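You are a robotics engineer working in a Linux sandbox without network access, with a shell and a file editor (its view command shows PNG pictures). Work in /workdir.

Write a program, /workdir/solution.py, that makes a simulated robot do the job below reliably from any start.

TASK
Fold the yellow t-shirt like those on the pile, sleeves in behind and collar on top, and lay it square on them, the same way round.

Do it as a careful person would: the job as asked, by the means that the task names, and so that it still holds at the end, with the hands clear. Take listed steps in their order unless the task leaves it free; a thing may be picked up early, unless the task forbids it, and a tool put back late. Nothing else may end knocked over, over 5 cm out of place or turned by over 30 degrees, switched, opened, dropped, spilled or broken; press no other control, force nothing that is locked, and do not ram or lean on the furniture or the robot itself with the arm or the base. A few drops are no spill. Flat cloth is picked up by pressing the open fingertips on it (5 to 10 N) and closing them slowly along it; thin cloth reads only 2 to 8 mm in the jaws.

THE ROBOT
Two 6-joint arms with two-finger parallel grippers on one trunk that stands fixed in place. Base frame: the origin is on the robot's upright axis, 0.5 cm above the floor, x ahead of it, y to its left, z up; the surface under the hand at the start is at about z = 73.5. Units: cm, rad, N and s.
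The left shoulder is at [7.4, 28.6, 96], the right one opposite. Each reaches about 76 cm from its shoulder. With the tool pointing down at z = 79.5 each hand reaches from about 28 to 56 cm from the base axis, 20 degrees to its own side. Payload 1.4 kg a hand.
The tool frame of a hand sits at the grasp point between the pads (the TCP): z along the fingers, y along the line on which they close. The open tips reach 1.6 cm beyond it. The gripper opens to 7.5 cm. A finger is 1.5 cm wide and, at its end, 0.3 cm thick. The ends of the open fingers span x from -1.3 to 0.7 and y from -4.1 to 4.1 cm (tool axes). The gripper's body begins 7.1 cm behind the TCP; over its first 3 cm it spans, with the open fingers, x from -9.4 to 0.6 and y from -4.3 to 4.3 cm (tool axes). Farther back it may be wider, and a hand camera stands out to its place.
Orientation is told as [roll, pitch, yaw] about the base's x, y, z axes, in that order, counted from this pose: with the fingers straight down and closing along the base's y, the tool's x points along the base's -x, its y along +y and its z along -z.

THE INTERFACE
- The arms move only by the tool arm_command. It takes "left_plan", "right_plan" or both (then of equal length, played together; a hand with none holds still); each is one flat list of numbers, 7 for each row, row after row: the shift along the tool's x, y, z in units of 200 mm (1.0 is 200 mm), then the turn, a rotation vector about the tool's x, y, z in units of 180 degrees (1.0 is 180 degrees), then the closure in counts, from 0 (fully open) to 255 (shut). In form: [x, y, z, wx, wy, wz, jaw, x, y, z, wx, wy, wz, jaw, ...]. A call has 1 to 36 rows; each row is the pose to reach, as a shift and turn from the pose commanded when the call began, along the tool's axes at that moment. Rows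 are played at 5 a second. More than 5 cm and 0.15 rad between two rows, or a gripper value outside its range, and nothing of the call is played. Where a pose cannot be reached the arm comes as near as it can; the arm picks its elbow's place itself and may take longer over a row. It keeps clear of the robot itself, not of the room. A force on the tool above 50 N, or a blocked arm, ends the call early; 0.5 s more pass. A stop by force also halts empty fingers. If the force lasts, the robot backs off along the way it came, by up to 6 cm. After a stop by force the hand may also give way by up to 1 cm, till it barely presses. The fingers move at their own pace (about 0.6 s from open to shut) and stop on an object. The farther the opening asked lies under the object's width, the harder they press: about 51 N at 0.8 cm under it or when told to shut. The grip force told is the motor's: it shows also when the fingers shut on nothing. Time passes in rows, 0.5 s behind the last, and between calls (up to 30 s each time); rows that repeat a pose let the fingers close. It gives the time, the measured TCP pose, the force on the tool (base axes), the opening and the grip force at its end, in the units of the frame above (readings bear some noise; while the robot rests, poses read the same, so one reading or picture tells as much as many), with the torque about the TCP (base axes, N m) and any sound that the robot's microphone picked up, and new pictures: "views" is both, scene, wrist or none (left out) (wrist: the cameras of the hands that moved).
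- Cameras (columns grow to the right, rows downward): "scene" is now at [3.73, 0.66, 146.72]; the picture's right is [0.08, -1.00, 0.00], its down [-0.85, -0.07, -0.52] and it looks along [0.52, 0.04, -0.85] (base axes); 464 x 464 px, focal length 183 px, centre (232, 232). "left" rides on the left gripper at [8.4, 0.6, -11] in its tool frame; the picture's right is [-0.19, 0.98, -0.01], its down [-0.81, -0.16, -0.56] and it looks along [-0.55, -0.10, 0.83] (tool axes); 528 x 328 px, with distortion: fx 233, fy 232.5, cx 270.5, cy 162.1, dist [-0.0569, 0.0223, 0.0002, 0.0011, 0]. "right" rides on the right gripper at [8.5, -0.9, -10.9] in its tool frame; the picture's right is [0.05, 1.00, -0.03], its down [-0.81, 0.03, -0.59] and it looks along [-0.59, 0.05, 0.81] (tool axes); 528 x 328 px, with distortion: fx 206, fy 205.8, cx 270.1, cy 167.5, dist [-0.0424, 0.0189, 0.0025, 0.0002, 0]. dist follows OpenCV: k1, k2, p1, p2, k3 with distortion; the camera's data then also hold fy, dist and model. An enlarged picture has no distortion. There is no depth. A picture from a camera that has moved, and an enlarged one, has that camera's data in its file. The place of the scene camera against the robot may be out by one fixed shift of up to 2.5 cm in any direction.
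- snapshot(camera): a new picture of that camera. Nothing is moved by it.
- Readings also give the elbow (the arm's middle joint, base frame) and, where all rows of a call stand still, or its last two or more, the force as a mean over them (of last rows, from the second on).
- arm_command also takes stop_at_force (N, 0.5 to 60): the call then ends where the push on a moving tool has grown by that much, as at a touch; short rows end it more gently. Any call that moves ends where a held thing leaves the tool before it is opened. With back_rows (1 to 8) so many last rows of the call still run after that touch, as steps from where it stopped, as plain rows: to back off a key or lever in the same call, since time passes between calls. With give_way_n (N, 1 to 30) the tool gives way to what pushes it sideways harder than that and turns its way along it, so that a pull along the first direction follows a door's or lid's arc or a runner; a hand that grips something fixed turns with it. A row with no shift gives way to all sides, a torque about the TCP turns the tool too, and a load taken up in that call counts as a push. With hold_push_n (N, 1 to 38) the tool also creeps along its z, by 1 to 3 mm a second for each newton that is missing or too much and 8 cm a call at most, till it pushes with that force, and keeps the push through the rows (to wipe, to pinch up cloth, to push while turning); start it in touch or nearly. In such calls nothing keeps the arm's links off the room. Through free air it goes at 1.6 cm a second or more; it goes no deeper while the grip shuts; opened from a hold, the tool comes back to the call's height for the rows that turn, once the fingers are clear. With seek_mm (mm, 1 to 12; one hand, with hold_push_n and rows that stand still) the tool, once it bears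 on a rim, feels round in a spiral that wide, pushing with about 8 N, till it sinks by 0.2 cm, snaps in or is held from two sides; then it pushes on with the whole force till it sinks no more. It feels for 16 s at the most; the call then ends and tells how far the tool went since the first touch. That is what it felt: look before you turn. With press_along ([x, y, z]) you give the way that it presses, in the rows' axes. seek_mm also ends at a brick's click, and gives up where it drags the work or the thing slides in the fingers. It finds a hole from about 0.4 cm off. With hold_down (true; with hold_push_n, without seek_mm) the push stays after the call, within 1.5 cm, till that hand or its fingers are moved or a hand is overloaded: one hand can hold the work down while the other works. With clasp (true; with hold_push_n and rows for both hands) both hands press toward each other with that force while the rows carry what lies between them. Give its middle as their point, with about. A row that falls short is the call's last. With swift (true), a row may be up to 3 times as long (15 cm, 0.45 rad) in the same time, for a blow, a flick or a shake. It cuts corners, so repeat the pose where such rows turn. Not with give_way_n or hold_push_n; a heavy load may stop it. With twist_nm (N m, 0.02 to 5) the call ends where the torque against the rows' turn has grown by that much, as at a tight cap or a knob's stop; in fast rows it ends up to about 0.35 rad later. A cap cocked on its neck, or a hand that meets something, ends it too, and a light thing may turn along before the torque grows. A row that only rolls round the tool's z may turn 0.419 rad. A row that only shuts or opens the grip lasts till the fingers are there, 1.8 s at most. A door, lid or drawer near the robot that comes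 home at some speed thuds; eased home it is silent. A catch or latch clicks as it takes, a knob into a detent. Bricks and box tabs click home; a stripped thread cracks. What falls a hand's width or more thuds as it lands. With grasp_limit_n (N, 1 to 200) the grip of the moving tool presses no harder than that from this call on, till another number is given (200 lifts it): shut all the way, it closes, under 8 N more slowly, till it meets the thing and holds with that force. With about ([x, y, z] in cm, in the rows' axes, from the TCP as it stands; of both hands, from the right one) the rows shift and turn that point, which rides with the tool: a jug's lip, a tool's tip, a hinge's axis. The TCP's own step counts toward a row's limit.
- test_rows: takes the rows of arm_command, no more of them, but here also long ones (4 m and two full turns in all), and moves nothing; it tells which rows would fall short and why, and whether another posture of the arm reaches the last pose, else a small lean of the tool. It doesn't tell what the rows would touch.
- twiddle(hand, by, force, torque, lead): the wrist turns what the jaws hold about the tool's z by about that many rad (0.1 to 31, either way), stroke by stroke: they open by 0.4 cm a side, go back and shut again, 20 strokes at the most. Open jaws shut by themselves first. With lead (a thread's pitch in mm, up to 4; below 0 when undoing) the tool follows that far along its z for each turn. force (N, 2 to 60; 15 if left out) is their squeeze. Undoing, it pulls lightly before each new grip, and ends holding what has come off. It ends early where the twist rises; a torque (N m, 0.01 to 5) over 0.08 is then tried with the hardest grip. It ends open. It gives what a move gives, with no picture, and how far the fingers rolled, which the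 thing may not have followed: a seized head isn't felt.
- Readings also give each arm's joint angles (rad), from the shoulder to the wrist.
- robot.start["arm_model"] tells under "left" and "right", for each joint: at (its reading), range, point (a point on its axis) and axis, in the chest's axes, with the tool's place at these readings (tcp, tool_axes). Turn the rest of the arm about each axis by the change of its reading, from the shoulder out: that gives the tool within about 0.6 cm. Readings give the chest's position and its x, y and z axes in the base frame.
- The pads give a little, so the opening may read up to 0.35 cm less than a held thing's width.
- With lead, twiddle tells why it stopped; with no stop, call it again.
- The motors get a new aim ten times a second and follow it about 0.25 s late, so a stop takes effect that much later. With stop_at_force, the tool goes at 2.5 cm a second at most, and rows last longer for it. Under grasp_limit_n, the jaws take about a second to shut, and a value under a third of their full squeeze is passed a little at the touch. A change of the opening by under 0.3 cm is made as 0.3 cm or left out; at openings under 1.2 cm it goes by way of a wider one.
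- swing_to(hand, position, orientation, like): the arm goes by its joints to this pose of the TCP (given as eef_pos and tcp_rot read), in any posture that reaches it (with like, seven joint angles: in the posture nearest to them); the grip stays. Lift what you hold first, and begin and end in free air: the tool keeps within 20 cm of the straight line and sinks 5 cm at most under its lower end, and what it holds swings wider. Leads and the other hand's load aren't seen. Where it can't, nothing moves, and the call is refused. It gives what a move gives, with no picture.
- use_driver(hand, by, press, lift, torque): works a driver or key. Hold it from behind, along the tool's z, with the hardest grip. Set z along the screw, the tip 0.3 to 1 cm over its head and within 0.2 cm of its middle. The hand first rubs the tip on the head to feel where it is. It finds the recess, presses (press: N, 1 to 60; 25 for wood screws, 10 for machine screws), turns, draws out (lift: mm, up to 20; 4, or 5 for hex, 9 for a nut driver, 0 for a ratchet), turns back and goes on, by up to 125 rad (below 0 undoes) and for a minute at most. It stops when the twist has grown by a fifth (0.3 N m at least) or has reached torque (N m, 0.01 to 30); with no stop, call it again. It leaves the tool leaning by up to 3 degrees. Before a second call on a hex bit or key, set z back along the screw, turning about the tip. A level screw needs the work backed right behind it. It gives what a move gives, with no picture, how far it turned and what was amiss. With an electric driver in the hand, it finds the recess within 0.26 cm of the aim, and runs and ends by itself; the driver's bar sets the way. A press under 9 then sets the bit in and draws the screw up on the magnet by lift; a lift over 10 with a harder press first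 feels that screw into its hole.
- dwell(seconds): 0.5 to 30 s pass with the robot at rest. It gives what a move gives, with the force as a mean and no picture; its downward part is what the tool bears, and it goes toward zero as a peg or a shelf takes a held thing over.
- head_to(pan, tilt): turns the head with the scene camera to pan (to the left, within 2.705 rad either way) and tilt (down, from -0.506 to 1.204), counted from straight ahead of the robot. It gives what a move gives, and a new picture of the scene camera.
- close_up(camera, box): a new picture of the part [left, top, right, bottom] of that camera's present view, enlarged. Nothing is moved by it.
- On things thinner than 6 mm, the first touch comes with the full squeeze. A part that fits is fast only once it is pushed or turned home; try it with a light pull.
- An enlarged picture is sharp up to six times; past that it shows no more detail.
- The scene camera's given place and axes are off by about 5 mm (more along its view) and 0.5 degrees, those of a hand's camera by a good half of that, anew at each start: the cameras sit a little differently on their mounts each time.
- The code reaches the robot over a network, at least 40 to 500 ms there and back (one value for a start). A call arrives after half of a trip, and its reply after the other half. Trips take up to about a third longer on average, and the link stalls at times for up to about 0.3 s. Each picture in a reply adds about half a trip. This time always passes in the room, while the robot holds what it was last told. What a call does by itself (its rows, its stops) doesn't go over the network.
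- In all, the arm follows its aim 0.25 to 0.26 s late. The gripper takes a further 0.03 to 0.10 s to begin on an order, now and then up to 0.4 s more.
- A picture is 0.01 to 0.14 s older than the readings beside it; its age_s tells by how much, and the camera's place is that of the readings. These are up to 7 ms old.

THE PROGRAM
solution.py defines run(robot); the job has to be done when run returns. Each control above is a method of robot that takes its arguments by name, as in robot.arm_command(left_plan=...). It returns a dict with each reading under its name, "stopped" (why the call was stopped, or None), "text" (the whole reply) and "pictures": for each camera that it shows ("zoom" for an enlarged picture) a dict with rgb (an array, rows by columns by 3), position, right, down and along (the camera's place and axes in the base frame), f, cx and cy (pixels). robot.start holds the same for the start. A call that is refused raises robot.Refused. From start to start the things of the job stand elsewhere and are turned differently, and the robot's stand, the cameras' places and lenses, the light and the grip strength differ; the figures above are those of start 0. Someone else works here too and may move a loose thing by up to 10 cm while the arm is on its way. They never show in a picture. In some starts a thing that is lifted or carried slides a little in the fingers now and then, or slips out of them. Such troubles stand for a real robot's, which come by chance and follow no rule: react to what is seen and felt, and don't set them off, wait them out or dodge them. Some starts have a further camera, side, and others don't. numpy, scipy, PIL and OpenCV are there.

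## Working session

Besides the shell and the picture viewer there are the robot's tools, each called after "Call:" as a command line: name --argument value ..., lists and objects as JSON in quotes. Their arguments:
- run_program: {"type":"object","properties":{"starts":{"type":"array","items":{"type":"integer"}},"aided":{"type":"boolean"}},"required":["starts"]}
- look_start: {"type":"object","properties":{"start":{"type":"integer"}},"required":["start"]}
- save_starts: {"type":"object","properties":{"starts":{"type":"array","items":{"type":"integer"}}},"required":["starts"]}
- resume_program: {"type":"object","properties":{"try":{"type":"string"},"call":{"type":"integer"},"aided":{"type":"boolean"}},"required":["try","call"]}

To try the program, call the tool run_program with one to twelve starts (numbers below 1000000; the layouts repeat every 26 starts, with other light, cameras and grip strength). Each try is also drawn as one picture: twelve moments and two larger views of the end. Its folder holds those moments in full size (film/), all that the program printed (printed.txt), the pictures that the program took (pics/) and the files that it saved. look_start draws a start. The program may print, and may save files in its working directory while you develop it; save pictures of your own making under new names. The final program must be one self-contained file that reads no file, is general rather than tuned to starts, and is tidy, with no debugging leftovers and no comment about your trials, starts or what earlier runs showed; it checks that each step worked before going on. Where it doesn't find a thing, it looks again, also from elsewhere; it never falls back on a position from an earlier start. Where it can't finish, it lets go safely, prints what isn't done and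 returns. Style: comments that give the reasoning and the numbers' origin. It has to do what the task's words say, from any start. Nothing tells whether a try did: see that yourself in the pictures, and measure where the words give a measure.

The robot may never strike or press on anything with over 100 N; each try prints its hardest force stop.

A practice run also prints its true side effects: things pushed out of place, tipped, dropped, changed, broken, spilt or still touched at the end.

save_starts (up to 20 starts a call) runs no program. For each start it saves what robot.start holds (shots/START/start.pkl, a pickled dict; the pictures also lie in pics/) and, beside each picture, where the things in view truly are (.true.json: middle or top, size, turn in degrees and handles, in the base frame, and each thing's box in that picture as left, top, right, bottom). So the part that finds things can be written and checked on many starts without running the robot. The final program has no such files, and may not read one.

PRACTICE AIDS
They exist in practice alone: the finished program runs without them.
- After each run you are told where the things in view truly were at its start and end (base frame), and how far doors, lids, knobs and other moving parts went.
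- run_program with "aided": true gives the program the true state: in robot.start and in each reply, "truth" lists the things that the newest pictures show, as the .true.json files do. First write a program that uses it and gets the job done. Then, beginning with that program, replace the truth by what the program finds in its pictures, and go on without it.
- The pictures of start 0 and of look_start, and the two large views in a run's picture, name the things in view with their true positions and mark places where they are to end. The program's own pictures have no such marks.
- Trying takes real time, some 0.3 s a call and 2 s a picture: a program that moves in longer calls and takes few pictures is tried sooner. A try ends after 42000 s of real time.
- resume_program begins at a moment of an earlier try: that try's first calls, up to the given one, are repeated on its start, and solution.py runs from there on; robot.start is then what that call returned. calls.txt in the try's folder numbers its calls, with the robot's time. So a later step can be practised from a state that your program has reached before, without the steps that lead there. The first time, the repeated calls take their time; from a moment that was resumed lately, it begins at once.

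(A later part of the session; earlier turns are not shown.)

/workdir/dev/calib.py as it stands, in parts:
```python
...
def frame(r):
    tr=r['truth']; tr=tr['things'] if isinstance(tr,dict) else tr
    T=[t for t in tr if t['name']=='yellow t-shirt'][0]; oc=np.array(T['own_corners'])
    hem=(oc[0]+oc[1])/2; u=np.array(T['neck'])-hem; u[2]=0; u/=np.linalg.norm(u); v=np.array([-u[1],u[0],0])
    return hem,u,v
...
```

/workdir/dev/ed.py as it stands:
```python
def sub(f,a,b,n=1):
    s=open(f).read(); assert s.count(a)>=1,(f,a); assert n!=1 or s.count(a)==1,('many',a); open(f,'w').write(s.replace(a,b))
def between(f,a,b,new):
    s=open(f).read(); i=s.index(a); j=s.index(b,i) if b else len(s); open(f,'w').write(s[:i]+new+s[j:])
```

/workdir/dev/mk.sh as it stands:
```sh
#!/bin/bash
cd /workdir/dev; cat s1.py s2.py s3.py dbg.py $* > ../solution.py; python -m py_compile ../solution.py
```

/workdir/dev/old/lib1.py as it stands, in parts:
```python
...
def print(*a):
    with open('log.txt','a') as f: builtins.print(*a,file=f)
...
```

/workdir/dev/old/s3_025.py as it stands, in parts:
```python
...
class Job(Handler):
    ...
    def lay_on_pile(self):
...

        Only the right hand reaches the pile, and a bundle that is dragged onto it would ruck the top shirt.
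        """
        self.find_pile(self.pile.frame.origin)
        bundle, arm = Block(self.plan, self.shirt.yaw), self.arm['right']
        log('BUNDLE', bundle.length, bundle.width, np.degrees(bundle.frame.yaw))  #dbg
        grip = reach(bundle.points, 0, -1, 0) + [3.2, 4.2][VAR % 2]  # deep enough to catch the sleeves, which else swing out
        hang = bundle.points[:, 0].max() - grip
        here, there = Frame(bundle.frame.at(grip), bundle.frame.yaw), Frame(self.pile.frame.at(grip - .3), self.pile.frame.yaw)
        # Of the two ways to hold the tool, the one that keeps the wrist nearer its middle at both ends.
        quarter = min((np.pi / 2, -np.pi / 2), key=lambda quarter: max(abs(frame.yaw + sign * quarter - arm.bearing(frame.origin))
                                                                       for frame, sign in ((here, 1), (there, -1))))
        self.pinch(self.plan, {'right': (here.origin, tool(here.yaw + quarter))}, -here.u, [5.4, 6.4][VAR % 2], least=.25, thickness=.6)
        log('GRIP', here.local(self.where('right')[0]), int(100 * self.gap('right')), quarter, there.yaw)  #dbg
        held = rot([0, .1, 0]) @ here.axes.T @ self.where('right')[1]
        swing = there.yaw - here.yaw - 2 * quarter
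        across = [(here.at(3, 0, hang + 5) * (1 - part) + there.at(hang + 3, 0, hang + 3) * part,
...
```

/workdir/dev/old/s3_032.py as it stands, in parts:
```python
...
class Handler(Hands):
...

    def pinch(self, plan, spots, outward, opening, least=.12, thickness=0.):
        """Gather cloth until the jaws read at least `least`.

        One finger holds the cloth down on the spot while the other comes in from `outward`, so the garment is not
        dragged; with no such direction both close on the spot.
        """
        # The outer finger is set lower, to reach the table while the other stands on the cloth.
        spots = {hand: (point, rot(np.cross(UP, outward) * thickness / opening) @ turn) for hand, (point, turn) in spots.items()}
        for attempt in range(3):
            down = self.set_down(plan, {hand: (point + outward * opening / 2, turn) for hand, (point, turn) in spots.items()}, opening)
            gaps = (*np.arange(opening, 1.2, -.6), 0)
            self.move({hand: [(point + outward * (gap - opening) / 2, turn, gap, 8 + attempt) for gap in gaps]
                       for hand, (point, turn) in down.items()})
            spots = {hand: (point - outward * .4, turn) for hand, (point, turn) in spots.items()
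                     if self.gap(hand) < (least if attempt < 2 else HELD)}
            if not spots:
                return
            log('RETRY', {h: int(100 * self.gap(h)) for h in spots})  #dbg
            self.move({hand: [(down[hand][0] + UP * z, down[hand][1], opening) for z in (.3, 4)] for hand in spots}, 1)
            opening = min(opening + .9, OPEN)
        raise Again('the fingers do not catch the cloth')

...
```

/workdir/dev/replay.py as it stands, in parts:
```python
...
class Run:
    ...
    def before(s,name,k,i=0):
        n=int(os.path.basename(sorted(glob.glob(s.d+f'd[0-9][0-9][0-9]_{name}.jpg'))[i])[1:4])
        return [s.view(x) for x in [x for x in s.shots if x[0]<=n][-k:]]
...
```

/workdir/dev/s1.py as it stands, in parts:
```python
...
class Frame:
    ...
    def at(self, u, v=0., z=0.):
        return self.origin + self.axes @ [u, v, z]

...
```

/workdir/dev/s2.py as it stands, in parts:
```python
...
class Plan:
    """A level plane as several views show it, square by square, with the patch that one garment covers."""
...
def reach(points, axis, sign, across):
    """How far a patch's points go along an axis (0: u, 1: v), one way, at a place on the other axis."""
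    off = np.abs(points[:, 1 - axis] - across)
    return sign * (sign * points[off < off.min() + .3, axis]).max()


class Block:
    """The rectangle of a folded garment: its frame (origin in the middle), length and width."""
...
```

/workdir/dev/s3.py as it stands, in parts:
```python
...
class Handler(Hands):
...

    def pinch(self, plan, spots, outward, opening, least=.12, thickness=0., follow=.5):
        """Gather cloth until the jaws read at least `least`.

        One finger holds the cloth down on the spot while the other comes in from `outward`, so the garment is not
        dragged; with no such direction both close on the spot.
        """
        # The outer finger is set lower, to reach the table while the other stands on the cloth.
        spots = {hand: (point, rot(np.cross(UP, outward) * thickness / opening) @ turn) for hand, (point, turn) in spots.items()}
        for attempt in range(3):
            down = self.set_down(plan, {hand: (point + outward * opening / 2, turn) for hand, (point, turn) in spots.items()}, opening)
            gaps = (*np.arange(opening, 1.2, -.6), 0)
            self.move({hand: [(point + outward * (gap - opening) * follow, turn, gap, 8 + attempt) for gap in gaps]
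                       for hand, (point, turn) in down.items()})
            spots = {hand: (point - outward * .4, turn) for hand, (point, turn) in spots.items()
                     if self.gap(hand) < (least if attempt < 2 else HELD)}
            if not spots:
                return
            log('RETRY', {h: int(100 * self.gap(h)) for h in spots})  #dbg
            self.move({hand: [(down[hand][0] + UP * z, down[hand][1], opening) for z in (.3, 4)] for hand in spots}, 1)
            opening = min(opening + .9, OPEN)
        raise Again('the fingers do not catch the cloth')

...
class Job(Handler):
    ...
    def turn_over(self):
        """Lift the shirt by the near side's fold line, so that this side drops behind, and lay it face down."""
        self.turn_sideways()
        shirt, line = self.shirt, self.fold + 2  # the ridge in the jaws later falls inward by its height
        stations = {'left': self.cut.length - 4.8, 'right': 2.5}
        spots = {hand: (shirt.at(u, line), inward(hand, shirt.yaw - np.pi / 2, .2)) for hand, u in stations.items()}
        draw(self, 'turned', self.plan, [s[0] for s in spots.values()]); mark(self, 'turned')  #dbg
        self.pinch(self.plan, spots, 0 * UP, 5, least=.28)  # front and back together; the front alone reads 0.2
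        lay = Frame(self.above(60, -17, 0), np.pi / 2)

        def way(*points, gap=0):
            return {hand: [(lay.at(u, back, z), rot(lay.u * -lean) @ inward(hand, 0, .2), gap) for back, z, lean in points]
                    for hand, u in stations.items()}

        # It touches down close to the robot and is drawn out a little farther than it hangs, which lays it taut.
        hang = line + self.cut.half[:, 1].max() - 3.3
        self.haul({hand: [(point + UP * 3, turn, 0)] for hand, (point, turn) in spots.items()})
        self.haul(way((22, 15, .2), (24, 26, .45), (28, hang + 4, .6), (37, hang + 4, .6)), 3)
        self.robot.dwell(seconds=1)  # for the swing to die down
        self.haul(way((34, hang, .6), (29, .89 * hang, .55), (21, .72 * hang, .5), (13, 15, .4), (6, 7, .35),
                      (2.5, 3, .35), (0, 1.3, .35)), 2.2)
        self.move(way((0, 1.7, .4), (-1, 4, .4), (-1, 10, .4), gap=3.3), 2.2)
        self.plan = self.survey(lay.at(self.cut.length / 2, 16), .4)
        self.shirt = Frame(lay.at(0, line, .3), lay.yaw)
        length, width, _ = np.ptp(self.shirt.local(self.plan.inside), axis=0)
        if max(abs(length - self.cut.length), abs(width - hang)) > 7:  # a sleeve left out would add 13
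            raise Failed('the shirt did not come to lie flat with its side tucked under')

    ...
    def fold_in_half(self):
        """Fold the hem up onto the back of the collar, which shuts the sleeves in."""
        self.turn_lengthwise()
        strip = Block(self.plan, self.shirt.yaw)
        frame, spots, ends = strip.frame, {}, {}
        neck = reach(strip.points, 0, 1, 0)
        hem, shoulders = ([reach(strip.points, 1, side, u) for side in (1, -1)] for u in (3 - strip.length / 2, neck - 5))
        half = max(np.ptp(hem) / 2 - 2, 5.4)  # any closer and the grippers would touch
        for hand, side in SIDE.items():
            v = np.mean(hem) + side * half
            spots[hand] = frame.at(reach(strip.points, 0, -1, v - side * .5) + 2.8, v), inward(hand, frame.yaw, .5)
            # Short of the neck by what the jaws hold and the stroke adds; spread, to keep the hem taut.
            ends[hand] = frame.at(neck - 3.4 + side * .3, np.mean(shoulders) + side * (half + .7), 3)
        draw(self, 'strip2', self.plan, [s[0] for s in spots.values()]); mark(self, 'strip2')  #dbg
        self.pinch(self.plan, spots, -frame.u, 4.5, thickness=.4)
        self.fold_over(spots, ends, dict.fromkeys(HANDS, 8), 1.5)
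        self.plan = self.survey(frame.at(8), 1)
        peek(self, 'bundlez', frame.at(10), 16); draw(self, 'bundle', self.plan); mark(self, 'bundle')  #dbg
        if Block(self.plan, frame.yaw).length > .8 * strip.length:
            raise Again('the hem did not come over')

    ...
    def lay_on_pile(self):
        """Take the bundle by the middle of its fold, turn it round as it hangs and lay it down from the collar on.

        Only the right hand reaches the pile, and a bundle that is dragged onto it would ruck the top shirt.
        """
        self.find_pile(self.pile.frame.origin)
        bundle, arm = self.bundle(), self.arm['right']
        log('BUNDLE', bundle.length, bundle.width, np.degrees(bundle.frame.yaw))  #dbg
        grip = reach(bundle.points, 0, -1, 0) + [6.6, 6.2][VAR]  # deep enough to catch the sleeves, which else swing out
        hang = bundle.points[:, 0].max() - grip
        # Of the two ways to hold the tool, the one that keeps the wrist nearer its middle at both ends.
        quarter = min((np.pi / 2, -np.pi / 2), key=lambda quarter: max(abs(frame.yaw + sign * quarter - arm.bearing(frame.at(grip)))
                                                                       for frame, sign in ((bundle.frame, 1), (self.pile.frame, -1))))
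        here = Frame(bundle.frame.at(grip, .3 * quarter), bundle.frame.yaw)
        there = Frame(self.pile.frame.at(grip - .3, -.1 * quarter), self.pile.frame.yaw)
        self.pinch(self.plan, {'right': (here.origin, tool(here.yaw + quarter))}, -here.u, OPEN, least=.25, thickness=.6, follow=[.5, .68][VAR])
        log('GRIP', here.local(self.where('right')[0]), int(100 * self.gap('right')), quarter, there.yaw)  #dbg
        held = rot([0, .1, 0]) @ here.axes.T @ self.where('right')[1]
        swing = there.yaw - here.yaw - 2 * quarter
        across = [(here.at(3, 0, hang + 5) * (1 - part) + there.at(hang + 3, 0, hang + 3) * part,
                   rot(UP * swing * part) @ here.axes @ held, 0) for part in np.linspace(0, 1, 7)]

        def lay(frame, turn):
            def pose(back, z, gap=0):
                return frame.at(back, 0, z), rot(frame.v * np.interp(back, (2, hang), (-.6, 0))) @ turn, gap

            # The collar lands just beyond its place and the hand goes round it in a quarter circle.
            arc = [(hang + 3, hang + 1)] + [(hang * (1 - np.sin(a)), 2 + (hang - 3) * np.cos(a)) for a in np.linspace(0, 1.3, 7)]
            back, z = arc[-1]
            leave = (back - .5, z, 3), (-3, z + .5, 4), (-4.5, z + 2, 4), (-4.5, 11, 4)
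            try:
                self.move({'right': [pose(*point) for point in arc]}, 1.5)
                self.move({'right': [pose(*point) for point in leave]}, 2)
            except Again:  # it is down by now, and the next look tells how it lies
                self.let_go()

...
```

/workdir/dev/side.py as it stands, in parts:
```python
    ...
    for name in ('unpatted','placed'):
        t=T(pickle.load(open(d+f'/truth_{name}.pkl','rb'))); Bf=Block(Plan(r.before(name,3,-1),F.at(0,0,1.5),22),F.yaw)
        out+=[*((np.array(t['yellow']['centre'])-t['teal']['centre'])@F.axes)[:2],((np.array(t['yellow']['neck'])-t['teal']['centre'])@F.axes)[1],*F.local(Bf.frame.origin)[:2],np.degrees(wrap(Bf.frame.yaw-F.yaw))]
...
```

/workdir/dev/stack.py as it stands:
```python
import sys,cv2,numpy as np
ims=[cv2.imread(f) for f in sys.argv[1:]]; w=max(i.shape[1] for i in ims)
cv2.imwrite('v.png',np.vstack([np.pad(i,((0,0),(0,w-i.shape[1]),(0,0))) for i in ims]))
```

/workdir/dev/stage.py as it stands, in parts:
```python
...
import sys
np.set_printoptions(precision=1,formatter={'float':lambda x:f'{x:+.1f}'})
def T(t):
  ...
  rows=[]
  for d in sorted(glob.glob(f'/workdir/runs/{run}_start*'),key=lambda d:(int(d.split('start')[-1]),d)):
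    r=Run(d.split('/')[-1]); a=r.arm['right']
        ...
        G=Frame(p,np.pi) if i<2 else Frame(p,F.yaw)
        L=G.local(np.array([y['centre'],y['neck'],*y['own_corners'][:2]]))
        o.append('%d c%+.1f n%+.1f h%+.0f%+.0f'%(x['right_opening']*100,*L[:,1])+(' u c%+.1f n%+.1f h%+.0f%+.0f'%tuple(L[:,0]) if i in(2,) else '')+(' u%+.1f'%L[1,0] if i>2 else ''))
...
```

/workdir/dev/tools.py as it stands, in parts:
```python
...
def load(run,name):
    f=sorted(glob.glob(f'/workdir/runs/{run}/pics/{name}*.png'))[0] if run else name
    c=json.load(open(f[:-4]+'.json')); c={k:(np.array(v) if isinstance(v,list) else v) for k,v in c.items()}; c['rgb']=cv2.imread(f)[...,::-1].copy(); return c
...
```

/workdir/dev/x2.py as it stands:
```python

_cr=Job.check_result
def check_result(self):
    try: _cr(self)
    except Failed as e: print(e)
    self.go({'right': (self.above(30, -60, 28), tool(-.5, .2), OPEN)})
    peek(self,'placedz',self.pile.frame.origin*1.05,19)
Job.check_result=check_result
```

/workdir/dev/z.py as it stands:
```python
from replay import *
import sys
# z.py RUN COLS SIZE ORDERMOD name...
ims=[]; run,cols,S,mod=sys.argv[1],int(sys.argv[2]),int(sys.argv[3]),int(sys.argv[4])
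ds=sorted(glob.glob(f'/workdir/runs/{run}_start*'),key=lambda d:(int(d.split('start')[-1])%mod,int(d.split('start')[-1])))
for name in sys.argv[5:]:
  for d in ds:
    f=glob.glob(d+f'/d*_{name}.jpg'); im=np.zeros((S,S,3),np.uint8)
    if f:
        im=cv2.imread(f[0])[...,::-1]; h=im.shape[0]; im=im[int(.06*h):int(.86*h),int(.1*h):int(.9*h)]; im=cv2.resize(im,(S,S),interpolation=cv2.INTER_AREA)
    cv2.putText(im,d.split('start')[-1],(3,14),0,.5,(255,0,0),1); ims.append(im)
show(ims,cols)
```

Call:
run_program --starts '[52,8,69,3,15,61,76,11,59,9,0,60]' --aided true

```text
start 52: the program ran to its end; ended at 318 s after 194 calls; force stops 0; side effects: none; picture: runs/033_start52/film.png
truly, at the start (base frame, cm): yellow t-shirt middle [49.4, -4.1, 73.7], its own corners (two of the hem, then the upper outer ends) [[29.2, 11.4, 73.6], [28.6, -18.7, 73.7], [59.1, -27.3, 73.8], [60.0, 18.7, 73.8]], the middle of its top edge [67.4, -4.4, 73.6], 100% lying open; folded teal t-shirt middle [29.6, -41.2, 76.4]; folded pink t-shirt middle [29.0, -40.7, 74.4]
truly, at the end (base frame, cm): yellow t-shirt middle [29.0, -41.5, 77.8], its own corners (two of the hem, then the upper outer ends) [[38.3, -34.4, 77.1], [37.9, -46.4, 77.8], [29.6, -36.4, 77.4], [31.6, -46.6, 78.3]], the middle of its top edge [39.3, -43.1, 77.6], 27% lying open; folded teal t-shirt middle [29.5, -41.4, 75.9]; folded pink t-shirt middle [29.0, -40.8, 74.3]; table bell middle [50.6, -66.4, 78.4], turned 57.0 degrees
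The shirt lies on the pile: size within 1.0 cm, edges within 1.0 cm, nothing sticking out by over 0.9 cm.

start 8: the program ran to its end; ended at 385 s after 194 calls; force stops 0; side effects: none; picture: runs/033_start8/film.png
truly, at the start (base frame, cm): yellow t-shirt middle [42.4, -10.3, 73.5], its own corners (two of the hem, then the upper outer ends) [[21.3, 3.9, 73.5], [22.7, -26.2, 73.5], [53.6, -32.8, 73.6], [51.5, 13.2, 73.6]], the middle of its top edge [60.4, -9.5, 73.5], 100% lying open; folded teal t-shirt middle [24.2, -54.4, 76.2]; folded pink t-shirt middle [24.1, -53.6, 74.3]
truly, at the end (base frame, cm): yellow t-shirt middle [23.0, -54.7, 77.5], its own corners (two of the hem, then the upper outer ends) [[34.0, -56.5, 78.2], [26.0, -63.3, 77.1], [26.2, -51.8, 77.0], [22.2, -59.9, 78.1]], the middle of its top edge [30.3, -62.6, 77.2], 29% lying open; folded teal t-shirt middle [24.0, -54.4, 75.7]; folded pink t-shirt middle [24.1, -53.6, 74.1]
The shirt lies on the pile: size within 1.4 cm, edges within 1.1 cm, nothing sticking out by over 1.0 cm.

start 69: the program ran to its end; ended at 381 s after 194 calls; force stops 0; side effects: none; picture: runs/033_start69/film.png
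truly, at the start (base frame, cm): yellow t-shirt middle [45.7, -3.7, 74.6], its own corners (two of the hem, then the upper outer ends) [[23.0, 7.7, 74.5], [28.1, -22.0, 74.6], [59.5, -24.6, 74.6], [51.8, 20.7, 74.6]], the middle of its top edge [63.5, -0.6, 74.5], 100% lying open; folded teal t-shirt middle [43.3, -49.8, 77.3]; folded pink t-shirt middle [43.4, -49.0, 75.3]; table bell middle [36.2, 42.1, 79.2], turned 90.0 degrees; canning jar middle [54.7, 41.6, 80.6], turned -132.0 degrees
truly, at the end (base frame, cm): yellow t-shirt middle [41.5, -49.2, 78.5], its own corners (two of the hem, then the upper outer ends) [[52.8, -54.5, 80.5], [44.3, -60.6, 79.7], [45.4, -45.1, 78.2], [38.8, -53.5, 78.7]], the middle of its top edge [46.4, -57.4, 78.9], 28% lying open; table bell middle [36.2, 42.1, 79.2], turned 90.0 degrees; folded teal t-shirt middle [43.0, -49.8, 76.7]; canning jar middle [54.7, 41.6, 80.6], turned -132.0 degrees; folded pink t-shirt middle [43.3, -49.0, 75.1]
The shirt lies on the pile: size within 0.5 cm, edges within 0.8 cm, nothing sticking out by over 1.0 cm.

start 3: the program ran to its end; ended at 302 s after 194 calls; force stops 0; side effects: none; picture: runs/033_start3/film.png
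truly, at the start (base frame, cm): yellow t-shirt middle [46.9, 0.1, 74.3], its own corners (two of the hem, then the upper outer ends) [[25.7, 14.1, 74.2], [27.3, -16.0, 74.3], [58.2, -22.3, 74.4], [55.8, 23.6, 74.4]], the middle of its top edge [64.9, 1.1, 74.2], 100% lying open; table bell middle [30.4, 43.4, 79.0], turned 31.0 degrees; folded teal t-shirt middle [33.7, -35.5, 77.0]; folded pink t-shirt middle [33.0, -36.0, 75.0]
truly, at the end (base frame, cm): yellow t-shirt middle [33.7, -37.3, 78.1], its own corners (two of the hem, then the upper outer ends) [[31.3, -25.4, 78.7], [40.3, -29.6, 78.4], [31.0, -37.8, 77.3], [38.2, -36.0, 78.3]], the middle of its top edge [37.6, -28.5, 78.2], 27% lying open; folded teal t-shirt middle [33.6, -35.5, 76.4]; folded pink t-shirt middle [33.0, -36.0, 74.8]; table bell middle [30.4, 43.4, 79.0], turned 31.0 degrees
The shirt lies on the pile: size within 0.4 cm, edges within 0.6 cm, nothing sticking out by over 0.6 cm.

start 15: the program ran to its end; ended at 387 s after 194 calls; force stops 0; side effects: none; picture: runs/033_start15/film.png
truly, at the start (base frame, cm): yellow t-shirt middle [48.7, -4.6, 74.1], its own corners (two of the hem, then the upper outer ends) [[25.8, 6.3, 74.1], [31.5, -23.3, 74.1], [63.1, -25.2, 74.2], [54.2, 20.0, 74.2]], the middle of its top edge [66.4, -1.1, 74.0], 100% lying open; folded teal t-shirt middle [37.0, -36.8, 76.8]; folded pink t-shirt middle [36.4, -36.2, 74.8]
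truly, at the end (base frame, cm): yellow t-shirt middle [34.7, -38.0, 78.2], its own corners (two of the hem, then the upper outer ends) [[45.5, -33.7, 78.5], [43.4, -42.1, 78.2], [35.2, -34.1, 77.9], [36.8, -43.1, 78.8]], the middle of its top edge [44.7, -39.5, 78.0], 27% lying open; folded teal t-shirt middle [36.9, -36.9, 76.4]; folded pink t-shirt middle [36.4, -36.2, 74.7]; table bell middle [67.9, -45.3, 78.8], turned 81.0 degrees
The shirt lies on the pile: size within 0.6 cm, edges within 1.3 cm, nothing sticking out by over 1.3 cm.

start 61: the program ran to its end; ended at 356 s after 194 calls; force stops 0; side effects: none; picture: runs/033_start61/film.png
truly, at the start (base frame, cm): yellow t-shirt middle [45.2, 1.1, 73.8], its own corners (two of the hem, then the upper outer ends) [[31.0, 22.2, 73.8], [20.8, -6.1, 73.8], [46.9, -24.0, 73.9], [62.5, 19.3, 73.9]], the middle of its top edge [62.2, -5.0, 73.8], 100% lying open; folded teal t-shirt middle [27.6, -31.0, 76.5]; folded pink t-shirt middle [26.9, -30.6, 74.6]
truly, at the end (base frame, cm): yellow t-shirt middle [26.0, -32.0, 77.9], its own corners (two of the hem, then the upper outer ends) [[34.8, -25.3, 78.2], [35.5, -35.6, 78.1], [24.8, -28.4, 77.2], [28.9, -36.2, 78.1]], the middle of its top edge [36.2, -31.2, 77.9], 29% lying open; folded teal t-shirt middle [27.6, -31.2, 76.1]; folded pink t-shirt middle [26.8, -30.6, 74.4]; table bell middle [27.0, -59.7, 78.5], turned -37.0 degrees
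The shirt lies on the pile: size within 0.7 cm, edges within 0.9 cm, nothing sticking out by over 1.0 cm.

start 76: the program ran to its end; ended at 314 s after 194 calls; force stops 0; side effects: none; picture: runs/033_start76/film.png
truly, at the start (base frame, cm): yellow t-shirt middle [46.7, 9.2, 74.1], its own corners (two of the hem, then the upper outer ends) [[24.6, 21.8, 74.0], [28.1, -8.1, 74.1], [59.4, -12.5, 74.1], [54.0, 33.2, 74.1]], the middle of its top edge [64.6, 11.3, 74.0], 100% lying open; folded teal t-shirt middle [48.5, -28.3, 76.7]; folded pink t-shirt middle [47.8, -28.8, 74.8]
truly, at the end (base frame, cm): yellow t-shirt middle [49.3, -28.2, 78.1], its own corners (two of the hem, then the upper outer ends) [[45.3, -17.8, 78.0], [55.2, -21.1, 77.4], [47.4, -27.3, 77.5], [53.8, -26.3, 79.0]], the middle of its top edge [50.0, -18.1, 77.6], 28% lying open; folded teal t-shirt middle [48.4, -28.3, 76.3]; folded pink t-shirt middle [47.8, -28.9, 74.7]; starch packet middle [57.0, 58.4, 82.8], turned 146.0 degrees
The shirt lies on the pile: size within 0.7 cm, edges within 1.3 cm, nothing sticking out by over 0.9 cm.

start 11: the program ran to its end; ended at 341 s after 194 calls; force stops 0; side effects: none; picture: runs/033_start11/film.png
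truly, at the start (base frame, cm): yellow t-shirt middle [44.3, 5.1, 74.2], its own corners (two of the hem, then the upper outer ends) [[21.2, 15.7, 74.2], [27.3, -13.8, 74.3], [58.9, -15.4, 74.3], [49.6, 29.7, 74.3]], the middle of its top edge [62.0, 8.7, 74.2], 100% lying open; folded teal t-shirt middle [34.4, -43.3, 76.9]; folded pink t-shirt middle [34.0, -42.5, 75.0]; detergent jug middle [50.8, 54.3, 86.0], turned -97.0 degrees
truly, at the end (base frame, cm): yellow t-shirt middle [32.4, -43.3, 78.1], its own corners (two of the hem, then the upper outer ends) [[44.0, -44.0, 79.1], [39.2, -51.4, 78.4], [33.1, -40.1, 77.6], [31.9, -48.9, 78.2]], the middle of its top edge [40.8, -47.8, 79.0], 27% lying open; folded teal t-shirt middle [34.2, -43.3, 76.4]; folded pink t-shirt middle [34.0, -42.5, 74.8]; detergent jug middle [50.8, 54.3, 86.0], turned -97.0 degrees
The shirt lies on the pile: size within 0.7 cm, edges within 1.0 cm, nothing sticking out by over 0.9 cm.

start 59: the program ran to its end; ended at 318 s after 194 calls; force stops 0; side effects: none; picture: runs/033_start59/film.png
truly, at the start (base frame, cm): yellow t-shirt middle [44.9, 2.2, 74.8], its own corners (two of the hem, then the upper outer ends) [[20.3, 8.4, 74.8], [31.6, -19.5, 74.8], [63.0, -15.4, 74.9], [45.7, 27.3, 74.9]], the middle of its top edge [61.7, 8.9, 74.7], 100% lying open; tin pail middle [39.1, 51.4, 82.1], turned -142.0 degrees; folded teal t-shirt middle [44.0, -40.1, 77.5]; folded pink t-shirt middle [43.3, -40.6, 75.5]
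truly, at the end (base frame, cm): yellow t-shirt middle [43.3, -45.0, 78.5], its own corners (two of the hem, then the upper outer ends) [[41.1, -32.7, 79.8], [50.2, -36.1, 79.3], [38.6, -44.2, 78.5], [48.3, -44.0, 79.2]], the middle of its top edge [47.2, -36.5, 79.4], 28% lying open; folded teal t-shirt middle [43.9, -40.2, 77.1]; tin pail middle [39.1, 51.4, 82.1], turned -142.0 degrees; folded pink t-shirt middle [43.2, -40.6, 75.4]
The shirt lies on the pile: size within 0.4 cm, edges within 3.0 cm, nothing sticking out by over 0.7 cm.
it does not lie there neatly

start 9: the program ran to its end; ended at 377 s after 194 calls; force stops 0; side effects: none; picture: runs/033_start9/film.png
truly, at the start (base frame, cm): yellow t-shirt middle [45.2, 1.1, 73.8], its own corners (two of the hem, then the upper outer ends) [[31.0, 22.2, 73.8], [20.8, -6.1, 73.8], [46.9, -24.0, 73.9], [62.5, 19.3, 73.9]], the middle of its top edge [62.2, -5.0, 73.8], 100% lying open; folded teal t-shirt middle [27.6, -31.0, 76.5]; folded pink t-shirt middle [26.9, -30.6, 74.6]
truly, at the end (base frame, cm): yellow t-shirt middle [26.1, -32.5, 77.8], its own corners (two of the hem, then the upper outer ends) [[35.4, -24.5, 78.9], [34.8, -36.2, 77.8], [24.4, -29.0, 77.1], [29.0, -36.1, 78.0]], the middle of its top edge [36.8, -31.8, 77.7], 29% lying open; folded teal t-shirt middle [27.6, -31.3, 76.1]; folded pink t-shirt middle [26.9, -30.6, 74.4]; table bell middle [27.0, -59.7, 78.5], turned -37.0 degrees
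The shirt lies on the pile: size within 0.8 cm, edges within 1.2 cm, nothing sticking out by over 0.9 cm.

start 0: the program ran to its end; ended at 363 s after 194 calls; force stops 0; side effects: none; picture: runs/033_start0/film.png
truly, at the start (base frame, cm): yellow t-shirt middle [49.4, -4.1, 73.7], its own corners (two of the hem, then the upper outer ends) [[29.2, 11.4, 73.6], [28.6, -18.7, 73.7], [59.1, -27.3, 73.8], [60.0, 18.7, 73.8]], the middle of its top edge [67.4, -4.4, 73.6], 100% lying open; folded teal t-shirt middle [29.6, -41.2, 76.4]; folded pink t-shirt middle [29.0, -40.7, 74.4]
truly, at the end (base frame, cm): yellow t-shirt middle [27.2, -41.2, 77.6], its own corners (two of the hem, then the upper outer ends) [[37.6, -32.6, 77.8], [37.2, -46.9, 78.1], [26.0, -35.9, 76.9], [29.1, -46.1, 78.0]], the middle of its top edge [36.9, -44.4, 78.6], 29% lying open; folded teal t-shirt middle [29.5, -41.4, 75.9]; folded pink t-shirt middle [28.9, -40.8, 74.2]; table bell middle [50.6, -66.4, 78.4], turned 57.0 degrees
The shirt lies on the pile: size within 1.3 cm, edges within 1.6 cm, nothing sticking out by over 1.1 cm.
its collar does not show where the pile has its own

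start 60: the program ran to its end; ended at 332 s after 200 calls; force stops 0; side effects: none; picture: runs/033_start60/film.png
truly, at the start (base frame, cm): yellow t-shirt middle [42.4, -10.3, 73.5], its own corners (two of the hem, then the upper outer ends) [[21.3, 3.9, 73.5], [22.7, -26.2, 73.5], [53.6, -32.8, 73.6], [51.5, 13.2, 73.6]], the middle of its top edge [60.4, -9.4, 73.5], 100% lying open; folded teal t-shirt middle [24.2, -54.4, 76.2]; folded pink t-shirt middle [24.2, -53.6, 74.3]
truly, at the end (base frame, cm): yellow t-shirt middle [21.9, -53.9, 77.3], its own corners (two of the hem, then the upper outer ends) [[33.1, -56.4, 78.6], [25.8, -62.6, 77.4], [23.8, -51.0, 76.8], [20.7, -58.8, 77.6]], the middle of its top edge [28.8, -61.3, 77.3], 29% lying open; folded teal t-shirt middle [23.9, -54.4, 75.6]; folded pink t-shirt middle [24.1, -53.6, 74.1]
The shirt lies on the pile: size within 0.7 cm, edges within 1.3 cm, nothing sticking out by over 0.9 cm.
```

```bash
cd /workdir/dev && python gaps.py 033 x; python stage.py 033 | cut -d'|' -f1,3,4,5; python fin.py 033 placed 1 >/dev/null && cp v.png a.png && python z.py 033 6 216 1 placedz && python stack.py a.png v.png
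```

```text
033/0   [94, 90, 83, 80] in6.3 z1.3 1.5 F 9 L18.8 lean -4 du+0.3 [-0.4 +1.1 +0.1 +1.0] [-1.3 +0.8 +0.3 +1.3]
033/3   [94, 91, 88, 88] in4.9 z0.9 0.9 F10 L19.2 lean 26 du+1.8 [-0.0 -0.6 -0.9 -0.4] [-0.5 -0.3 -0.8 -0.6]
033/8   [96, 94, 84, 82] in5.0 z0.4 0.5 F10 L18.6 lean 22 du+1.5 [+1.2 -0.4 +0.8 -0.4] [+0.4 -0.7 +1.0 -0.3]
033/9   [85, 83, 78, 78] in5.6 z0.5 0.4 F11 L18.8 lean -2 du+0.8 [-0.4 -0.0 +0.6 -0.8] [-0.4 -0.8 +0.7 -0.1]
033/11  [85, 85, 78, 74] in6.0 z0.8 0.8 F10 L19.3 lean 22 du+0.4 [+0.2 -0.2 -0.4 -0.7] [-0.6 -0.4 -0.6 -0.4]
033/15  [92, 92, 84, 84] in5.3 z0.5 0.6 F10 L19.0 lean 23 du+1.2 [-0.1 -0.7 +0.1 -0.5] [-1.0 -0.9 +0.1 -0.4]
033/52  [84, 84, 72, 72] in5.4 z1.0 1.2 F 9 L18.9 lean -1 du+1.7 [+1.4 +0.3 +0.2 -0.1] [+0.4 +0.2 +0.6 +0.4]
033/59  [96, 94, 89, 84] in5.8 z0.9 0.7 F12 L20.1 lean 25 du+0.6 [-2.9 -0.7 -1.3 +0.6] [-2.8 -0.3 -2.4 +0.1]
033/60  [108, 108, 96, 96] in5.6 z0.7 0.9 F10 L19.1 lean 18 du+0.7 [-0.1 -0.4 +0.1 -0.2] [-1.0 -0.9 -0.1 -0.0]
033/61  [91, 88, 82, 82] in5.5 z0.2 0.3 F10 L19.2 lean -1 du+1.3 [-0.2 +0.3 -0.3 -1.1] [-0.5 -0.2 +0.3 -0.5]
033/69  [89, 87, 78, 76] in5.0 z1.2 1.0 F 8 L20.0 lean 25 du+1.9 [+0.6 -0.1 -1.0 -0.2] [-0.2 -0.7 -1.0 +0.1]
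033/76  [84, 81, 79, 79] in5.9 z0.7 0.9 F10 L18.9 lean 28 du+0.6 [+1.2 -0.7 -0.0 -0.6] [+1.0 -0.3 +0.1 -0.3]
  0 94 c+1.5 n-1.0 h+7-1 | 83 c+0.2 n-3.1 h+7-5 u c+0.7 n+4.0 h-1-1 | 80 c+1.1 n-2.5 h+8-5 u+14.1 | 400 c+1.0 n-2.5 h+9-5 u+13.8
  3 94 c+0.3 n-0.5 h+4-3 | 88 c+0.3 n-0.1 h+3-4 u c-0.5 n-1.5 h-2-4 | 88 c-0.4 n-1.7 h+4-5 u+11.6 | 395 c-0.3 n-2.0 h+4-5 u+11.6
  8 96 c+0.0 n-0.5 h+4-2 | 84 c-0.1 n-0.1 h+5-4 u c-0.6 n+3.4 h-2-2 | 82 c-0.2 n-1.4 h+6-4 u+13.1 | 403 c-0.2 n-1.3 h+6-4 u+13.3
  9 85 c-1.0 n-2.2 h+3-5 | 78 c+0.4 n+0.8 h+6-4 u c-0.5 n+2.7 h-2-3 | 78 c+0.4 n-0.2 h+6-4 u+12.7 | 403 c+0.4 n-0.1 h+6-4 u+12.4
 11 85 c+0.1 n+0.2 h+4-0 | 78 c+0.6 n+1.4 h+4-2 u c-1.2 n+2.1 h-2-2 | 74 c+0.6 n+0.4 h+5-3 u+11.8 | 407 c+0.7 n+0.3 h+5-3 u+11.6
 15 92 c-0.0 n-0.7 h+4-2 | 84 c+0.3 n+0.6 h+5-2 u c+0.5 n+1.5 h-1-1 | 84 c+0.2 n-0.2 h+6-3 u+13.8 | 404 c+0.1 n-0.5 h+6-3 u+13.5
 52 84 c+0.5 n-1.7 h+4-3 | 72 c-0.1 n-1.3 h+6-4 u c+1.1 n+2.7 h-0-1 | 72 c+0.5 n-1.8 h+7-4 u+15.0 | 399 c+0.6 n-1.6 h+7-4 u+15.2
 59 96 c+0.0 n-0.6 h+5-2 | 89 c-0.4 n-0.9 h+5-4 u c-0.4 n+0.8 h-2-3 | 84 c-1.0 n-2.4 h+5-5 u+10.9 | 403 c-0.9 n-2.7 h+5-5 u+9.8
 60 108 c+0.1 n-0.2 h+3-2 | 96 c-0.5 n-0.6 h+4-4 u c-1.0 n+2.8 h-3-2 | 96 c-0.2 n-0.9 h+5-4 u+11.9 | 400 c-0.2 n-1.0 h+5-4 u+11.9
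 61 91 c-0.4 n-0.9 h+4-3 | 82 c+0.8 n+1.4 h+5-3 u c-0.6 n+2.8 h-3-2 | 82 c+0.6 n+0.1 h+5-4 u+11.9 | 398 c+0.7 n+0.1 h+5-4 u+11.7
 69 89 c-0.3 n-1.2 h+3-3 | 78 c+1.7 n+1.6 h+7-1 u c-1.2 n+2.5 h-1-2 | 76 c+1.6 n+1.2 h+8-2 u+12.0 | 398 c+1.5 n+1.2 h+8-2 u+11.9
 76 84 c+0.4 n+0.8 h+6-3 | 79 c-0.9 n+0.3 h+1-4 u c-0.1 n+4.7 h-2-2 | 79 c-1.2 n-1.1 h+4-6 u+13.9 | 396 c-1.4 n-1.2 h+4-6 u+13.9
```

View /workdir/dev/v.png

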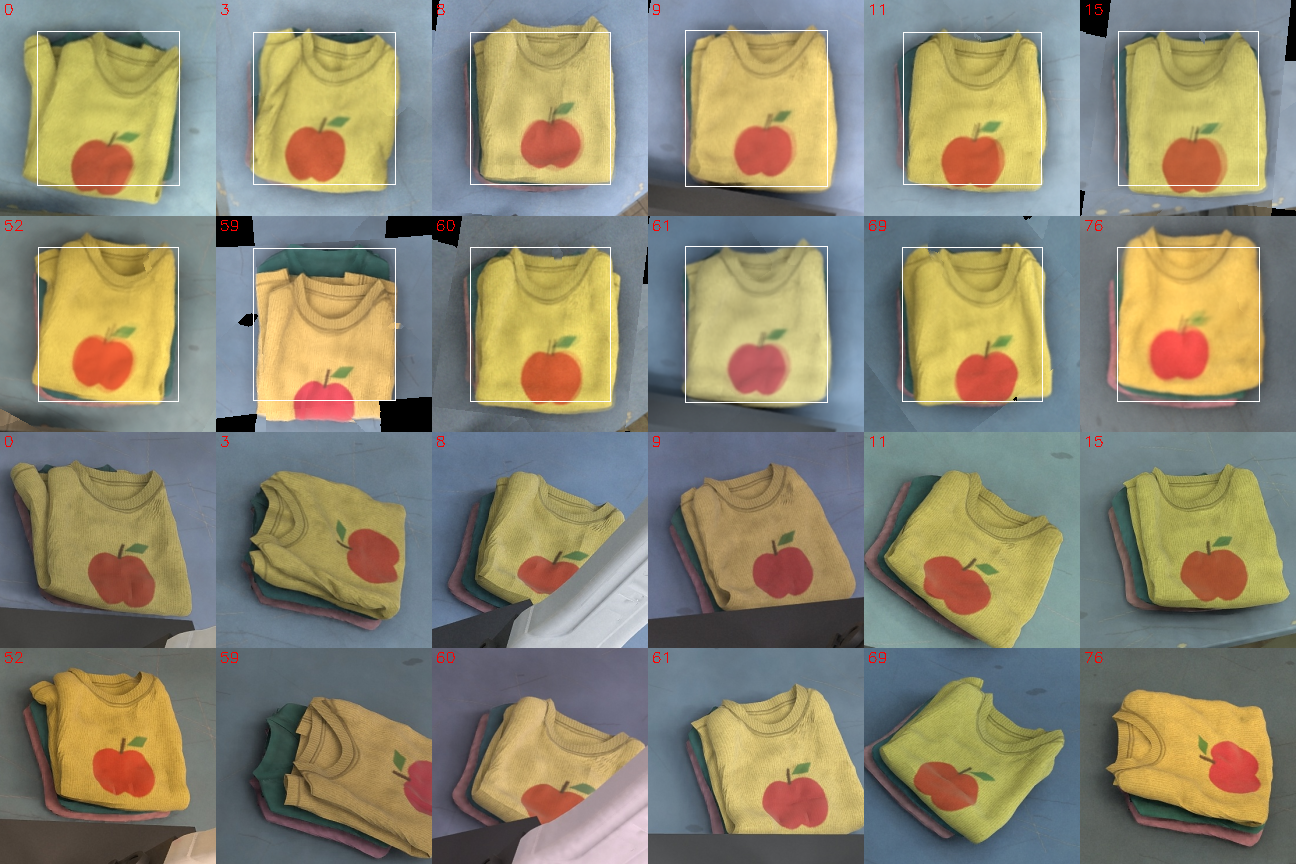

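```bash
cd /workdir/dev; cat > sym.py <<'E'
from replay import *
import sys
np.set_printoptions(precision=1,formatter={'float':lambda x:f'{x:+.1f}'})
def T(t):
    t=t if isinstance(t,list) else t['things']
    return {x['name'].replace('folded ','').split()[0]:x for x in t}
for run in sys.argv[1].split(','):
  rows=[]
  for d in sorted(glob.glob(f'/workdir/runs/{run}_start*'),key=lambda d:(int(d.split('start')[-1]),d)):
    r=Run(d.split('/')[-1]); row=[]
    for name,k,yaw in (('creased',4,np.pi/2),('strip2',4,0),('bundle',4,0),('placed',3,None)):
        t=T(pickle.load(open(d+f'/truth_{name}.pkl','rb'))); y=t['yellow']; n=np.array(y['neck'])-y['centre']
        plan=Plan(r.before(name,k,-1),np.r_[y['centre'][:2],r.table+(.7 if k==4 else 4.5)],30); B=Block(plan,np.arctan2(n[1],n[0]))
        h=(np.array(y['own_corners'][:2])-y['centre'])@B.frame.axes
        row+=[n@B.frame.v,h[:,1].mean()]
        if name in('creased','strip2'):
            m=[np.mean([reach(B.points,1,s,u) for s in (1,-1)]) for u in (-15.5,0,13.5)]; row.append(m[1]-(m[0]+m[2])/2)
        else: row.append(h[:,0].mean()-n@B.frame.u)
    x=[x for x in r.rec if x['call']=='dwell'][-1]; t=T(x['truth']); y=t['yellow']; teal=[T(x['truth'])['teal'] for x in r.rec if x.get('truth') and 'teal' in T(x['truth'])][0]
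    row+=list(np.array([y['own_corners'][0][2],y['own_corners'][1][2],y['neck'][2]])-teal['centre'][2]); row=np.array(row); rows.append(row)
    if len(sys.argv)>2 and run in sys.argv[2]: print(d.split('start')[-1].rjust(4),*row.reshape(-1,3))
  for f in (np.mean,np.std): print(run,f.__name__[:4].ljust(4),*f(rows,axis=0).reshape(-1,3))
print('creased/strip2: neck v, hem v, bow; bundle/placed: neck v, hem v, hem-neck u; hang z of hem,hem,neck over teal centre')
E
python sym.py 028,033 033
```

```text
028 mean [+0.2 -0.8 +0.2] [+0.2 -0.8 +0.3] [+0.2 -0.1 +1.4] [-0.1 +0.2 -1.4] [+1.7 +4.2 +3.2]
028 std  [+0.6 +0.5 +0.1] [+0.5 +0.4 +0.2] [+0.6 +0.8 +1.4] [+0.7 +0.8 +1.1] [+0.7 +2.1 +1.0]
   0 [+2.1 -1.1 +0.0] [+2.3 -1.4 +0.3] [+3.1 -0.6 +3.3] [-2.9 +1.8 +0.3] [-0.1 +1.8 +2.9]
   3 [+0.7 -0.0 -0.1] [+1.2 -0.2 +0.5] [+1.5 +0.7 +2.8] [-1.3 +0.7 +0.5] [+1.3 +2.8 +3.8]
   8 [+0.2 -1.1 +0.1] [+1.0 -1.1 +0.5] [+0.8 -0.7 +0.9] [-1.5 +0.4 -1.9] [+1.9 +3.5 +2.1]
   9 [+0.6 -1.4 +0.3] [+0.8 -1.5 +0.5] [+0.9 -0.6 +2.0] [-1.2 +0.5 -1.4] [+0.7 +3.8 +2.7]
  11 [+0.1 -0.7 +0.1] [+0.6 -0.8 +0.3] [+0.6 -0.5 +3.1] [-0.4 +0.1 +0.7] [+1.6 +3.1 +4.2]
  15 [+0.3 -1.5 +0.3] [+0.3 -1.7 +0.6] [+1.1 -0.9 +1.7] [-1.0 +0.6 -0.3] [+1.6 +3.1 +2.4]
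  52 [+1.3 -1.7 +0.1] [+1.6 -1.6 +0.2] [+1.6 -0.6 +1.7] [-1.4 +1.3 -1.3] [+0.1 +1.5 +0.8]
  59 [+0.8 -0.7 +0.2] [+1.2 -0.6 +0.2] [+1.3 -0.5 +2.9] [-1.4 +0.7 +1.6] [+3.0 +3.4 +4.6]
  60 [+0.3 -1.0 -0.0] [+0.7 -1.1 -0.1] [+0.5 -0.5 +1.8] [-0.5 +1.2 -0.8] [+2.0 +4.1 +3.8]
  61 [+0.2 -0.8 +0.4] [+0.5 -1.0 +0.6] [+0.9 -0.1 +2.0] [-0.9 +0.0 -0.9] [+2.2 +3.4 +3.7]
  69 [+1.1 -0.8 +0.3] [+1.3 -0.7 -0.1] [+1.2 +0.0 +3.9] [-1.4 +0.2 +1.5] [+0.7 +0.7 +3.4]
  76 [-1.0 -1.2 +0.5] [-0.3 -1.3 +0.5] [+0.0 -0.3 +0.8] [+0.3 -0.1 -1.3] [-0.1 +1.9 +1.7]
033 mean [+0.6 -1.0 +0.2] [+0.9 -1.1 +0.3] [+1.1 -0.4 +2.3] [-1.1 +0.6 -0.3] [+1.2 +2.8 +3.0]
033 std  [+0.7 +0.4 +0.2] [+0.6 +0.4 +0.2] [+0.7 +0.4 +0.9] [+0.7 +0.5 +1.1] [+0.9 +1.0 +1.1]
creased/strip2: neck v, hem v, bow; bundle/placed: neck v, hem v, hem-neck u; hang z of hem,hem,neck over teal centre
```

```bash
cd /workdir/dev && python - <<'E'
from ed import *
sub('s3.py',"least=.12, thickness=0., follow=.5):","least=.12, thickness=0.):")
sub('s3.py',"(point + outward * (gap - opening) * follow, turn, gap, 8 + attempt)","(point + outward * (gap - opening) / 2, turn, gap, 8 + attempt)")
sub('s3.py',"+ [6.6, 6.2][VAR]","+ 6.6")
sub('s3.py',", follow=[.5, .68][VAR])",")")
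sub('s3.py',"self.fold + 2  # the ridge","self.fold + 1.5  # the ridge")
sub('s3.py',"neck - 3.4 + side * .3","neck - 4 + side * .3")
sub('s3.py',"self.pile.frame.at(grip - .3, -.1 * quarter)","self.pile.frame.at(grip - .3)")
sub('s3.py',"there.at(hang + 3, 0, hang + 3)","there.at(hang + 4, 0, hang + 4)")
sub('s3.py',"arc = [(hang + 3, hang + 1)]","arc = [(hang + 4, hang - .5)]")
E
./mk.sh x2.py
```

```text
(no output)
```

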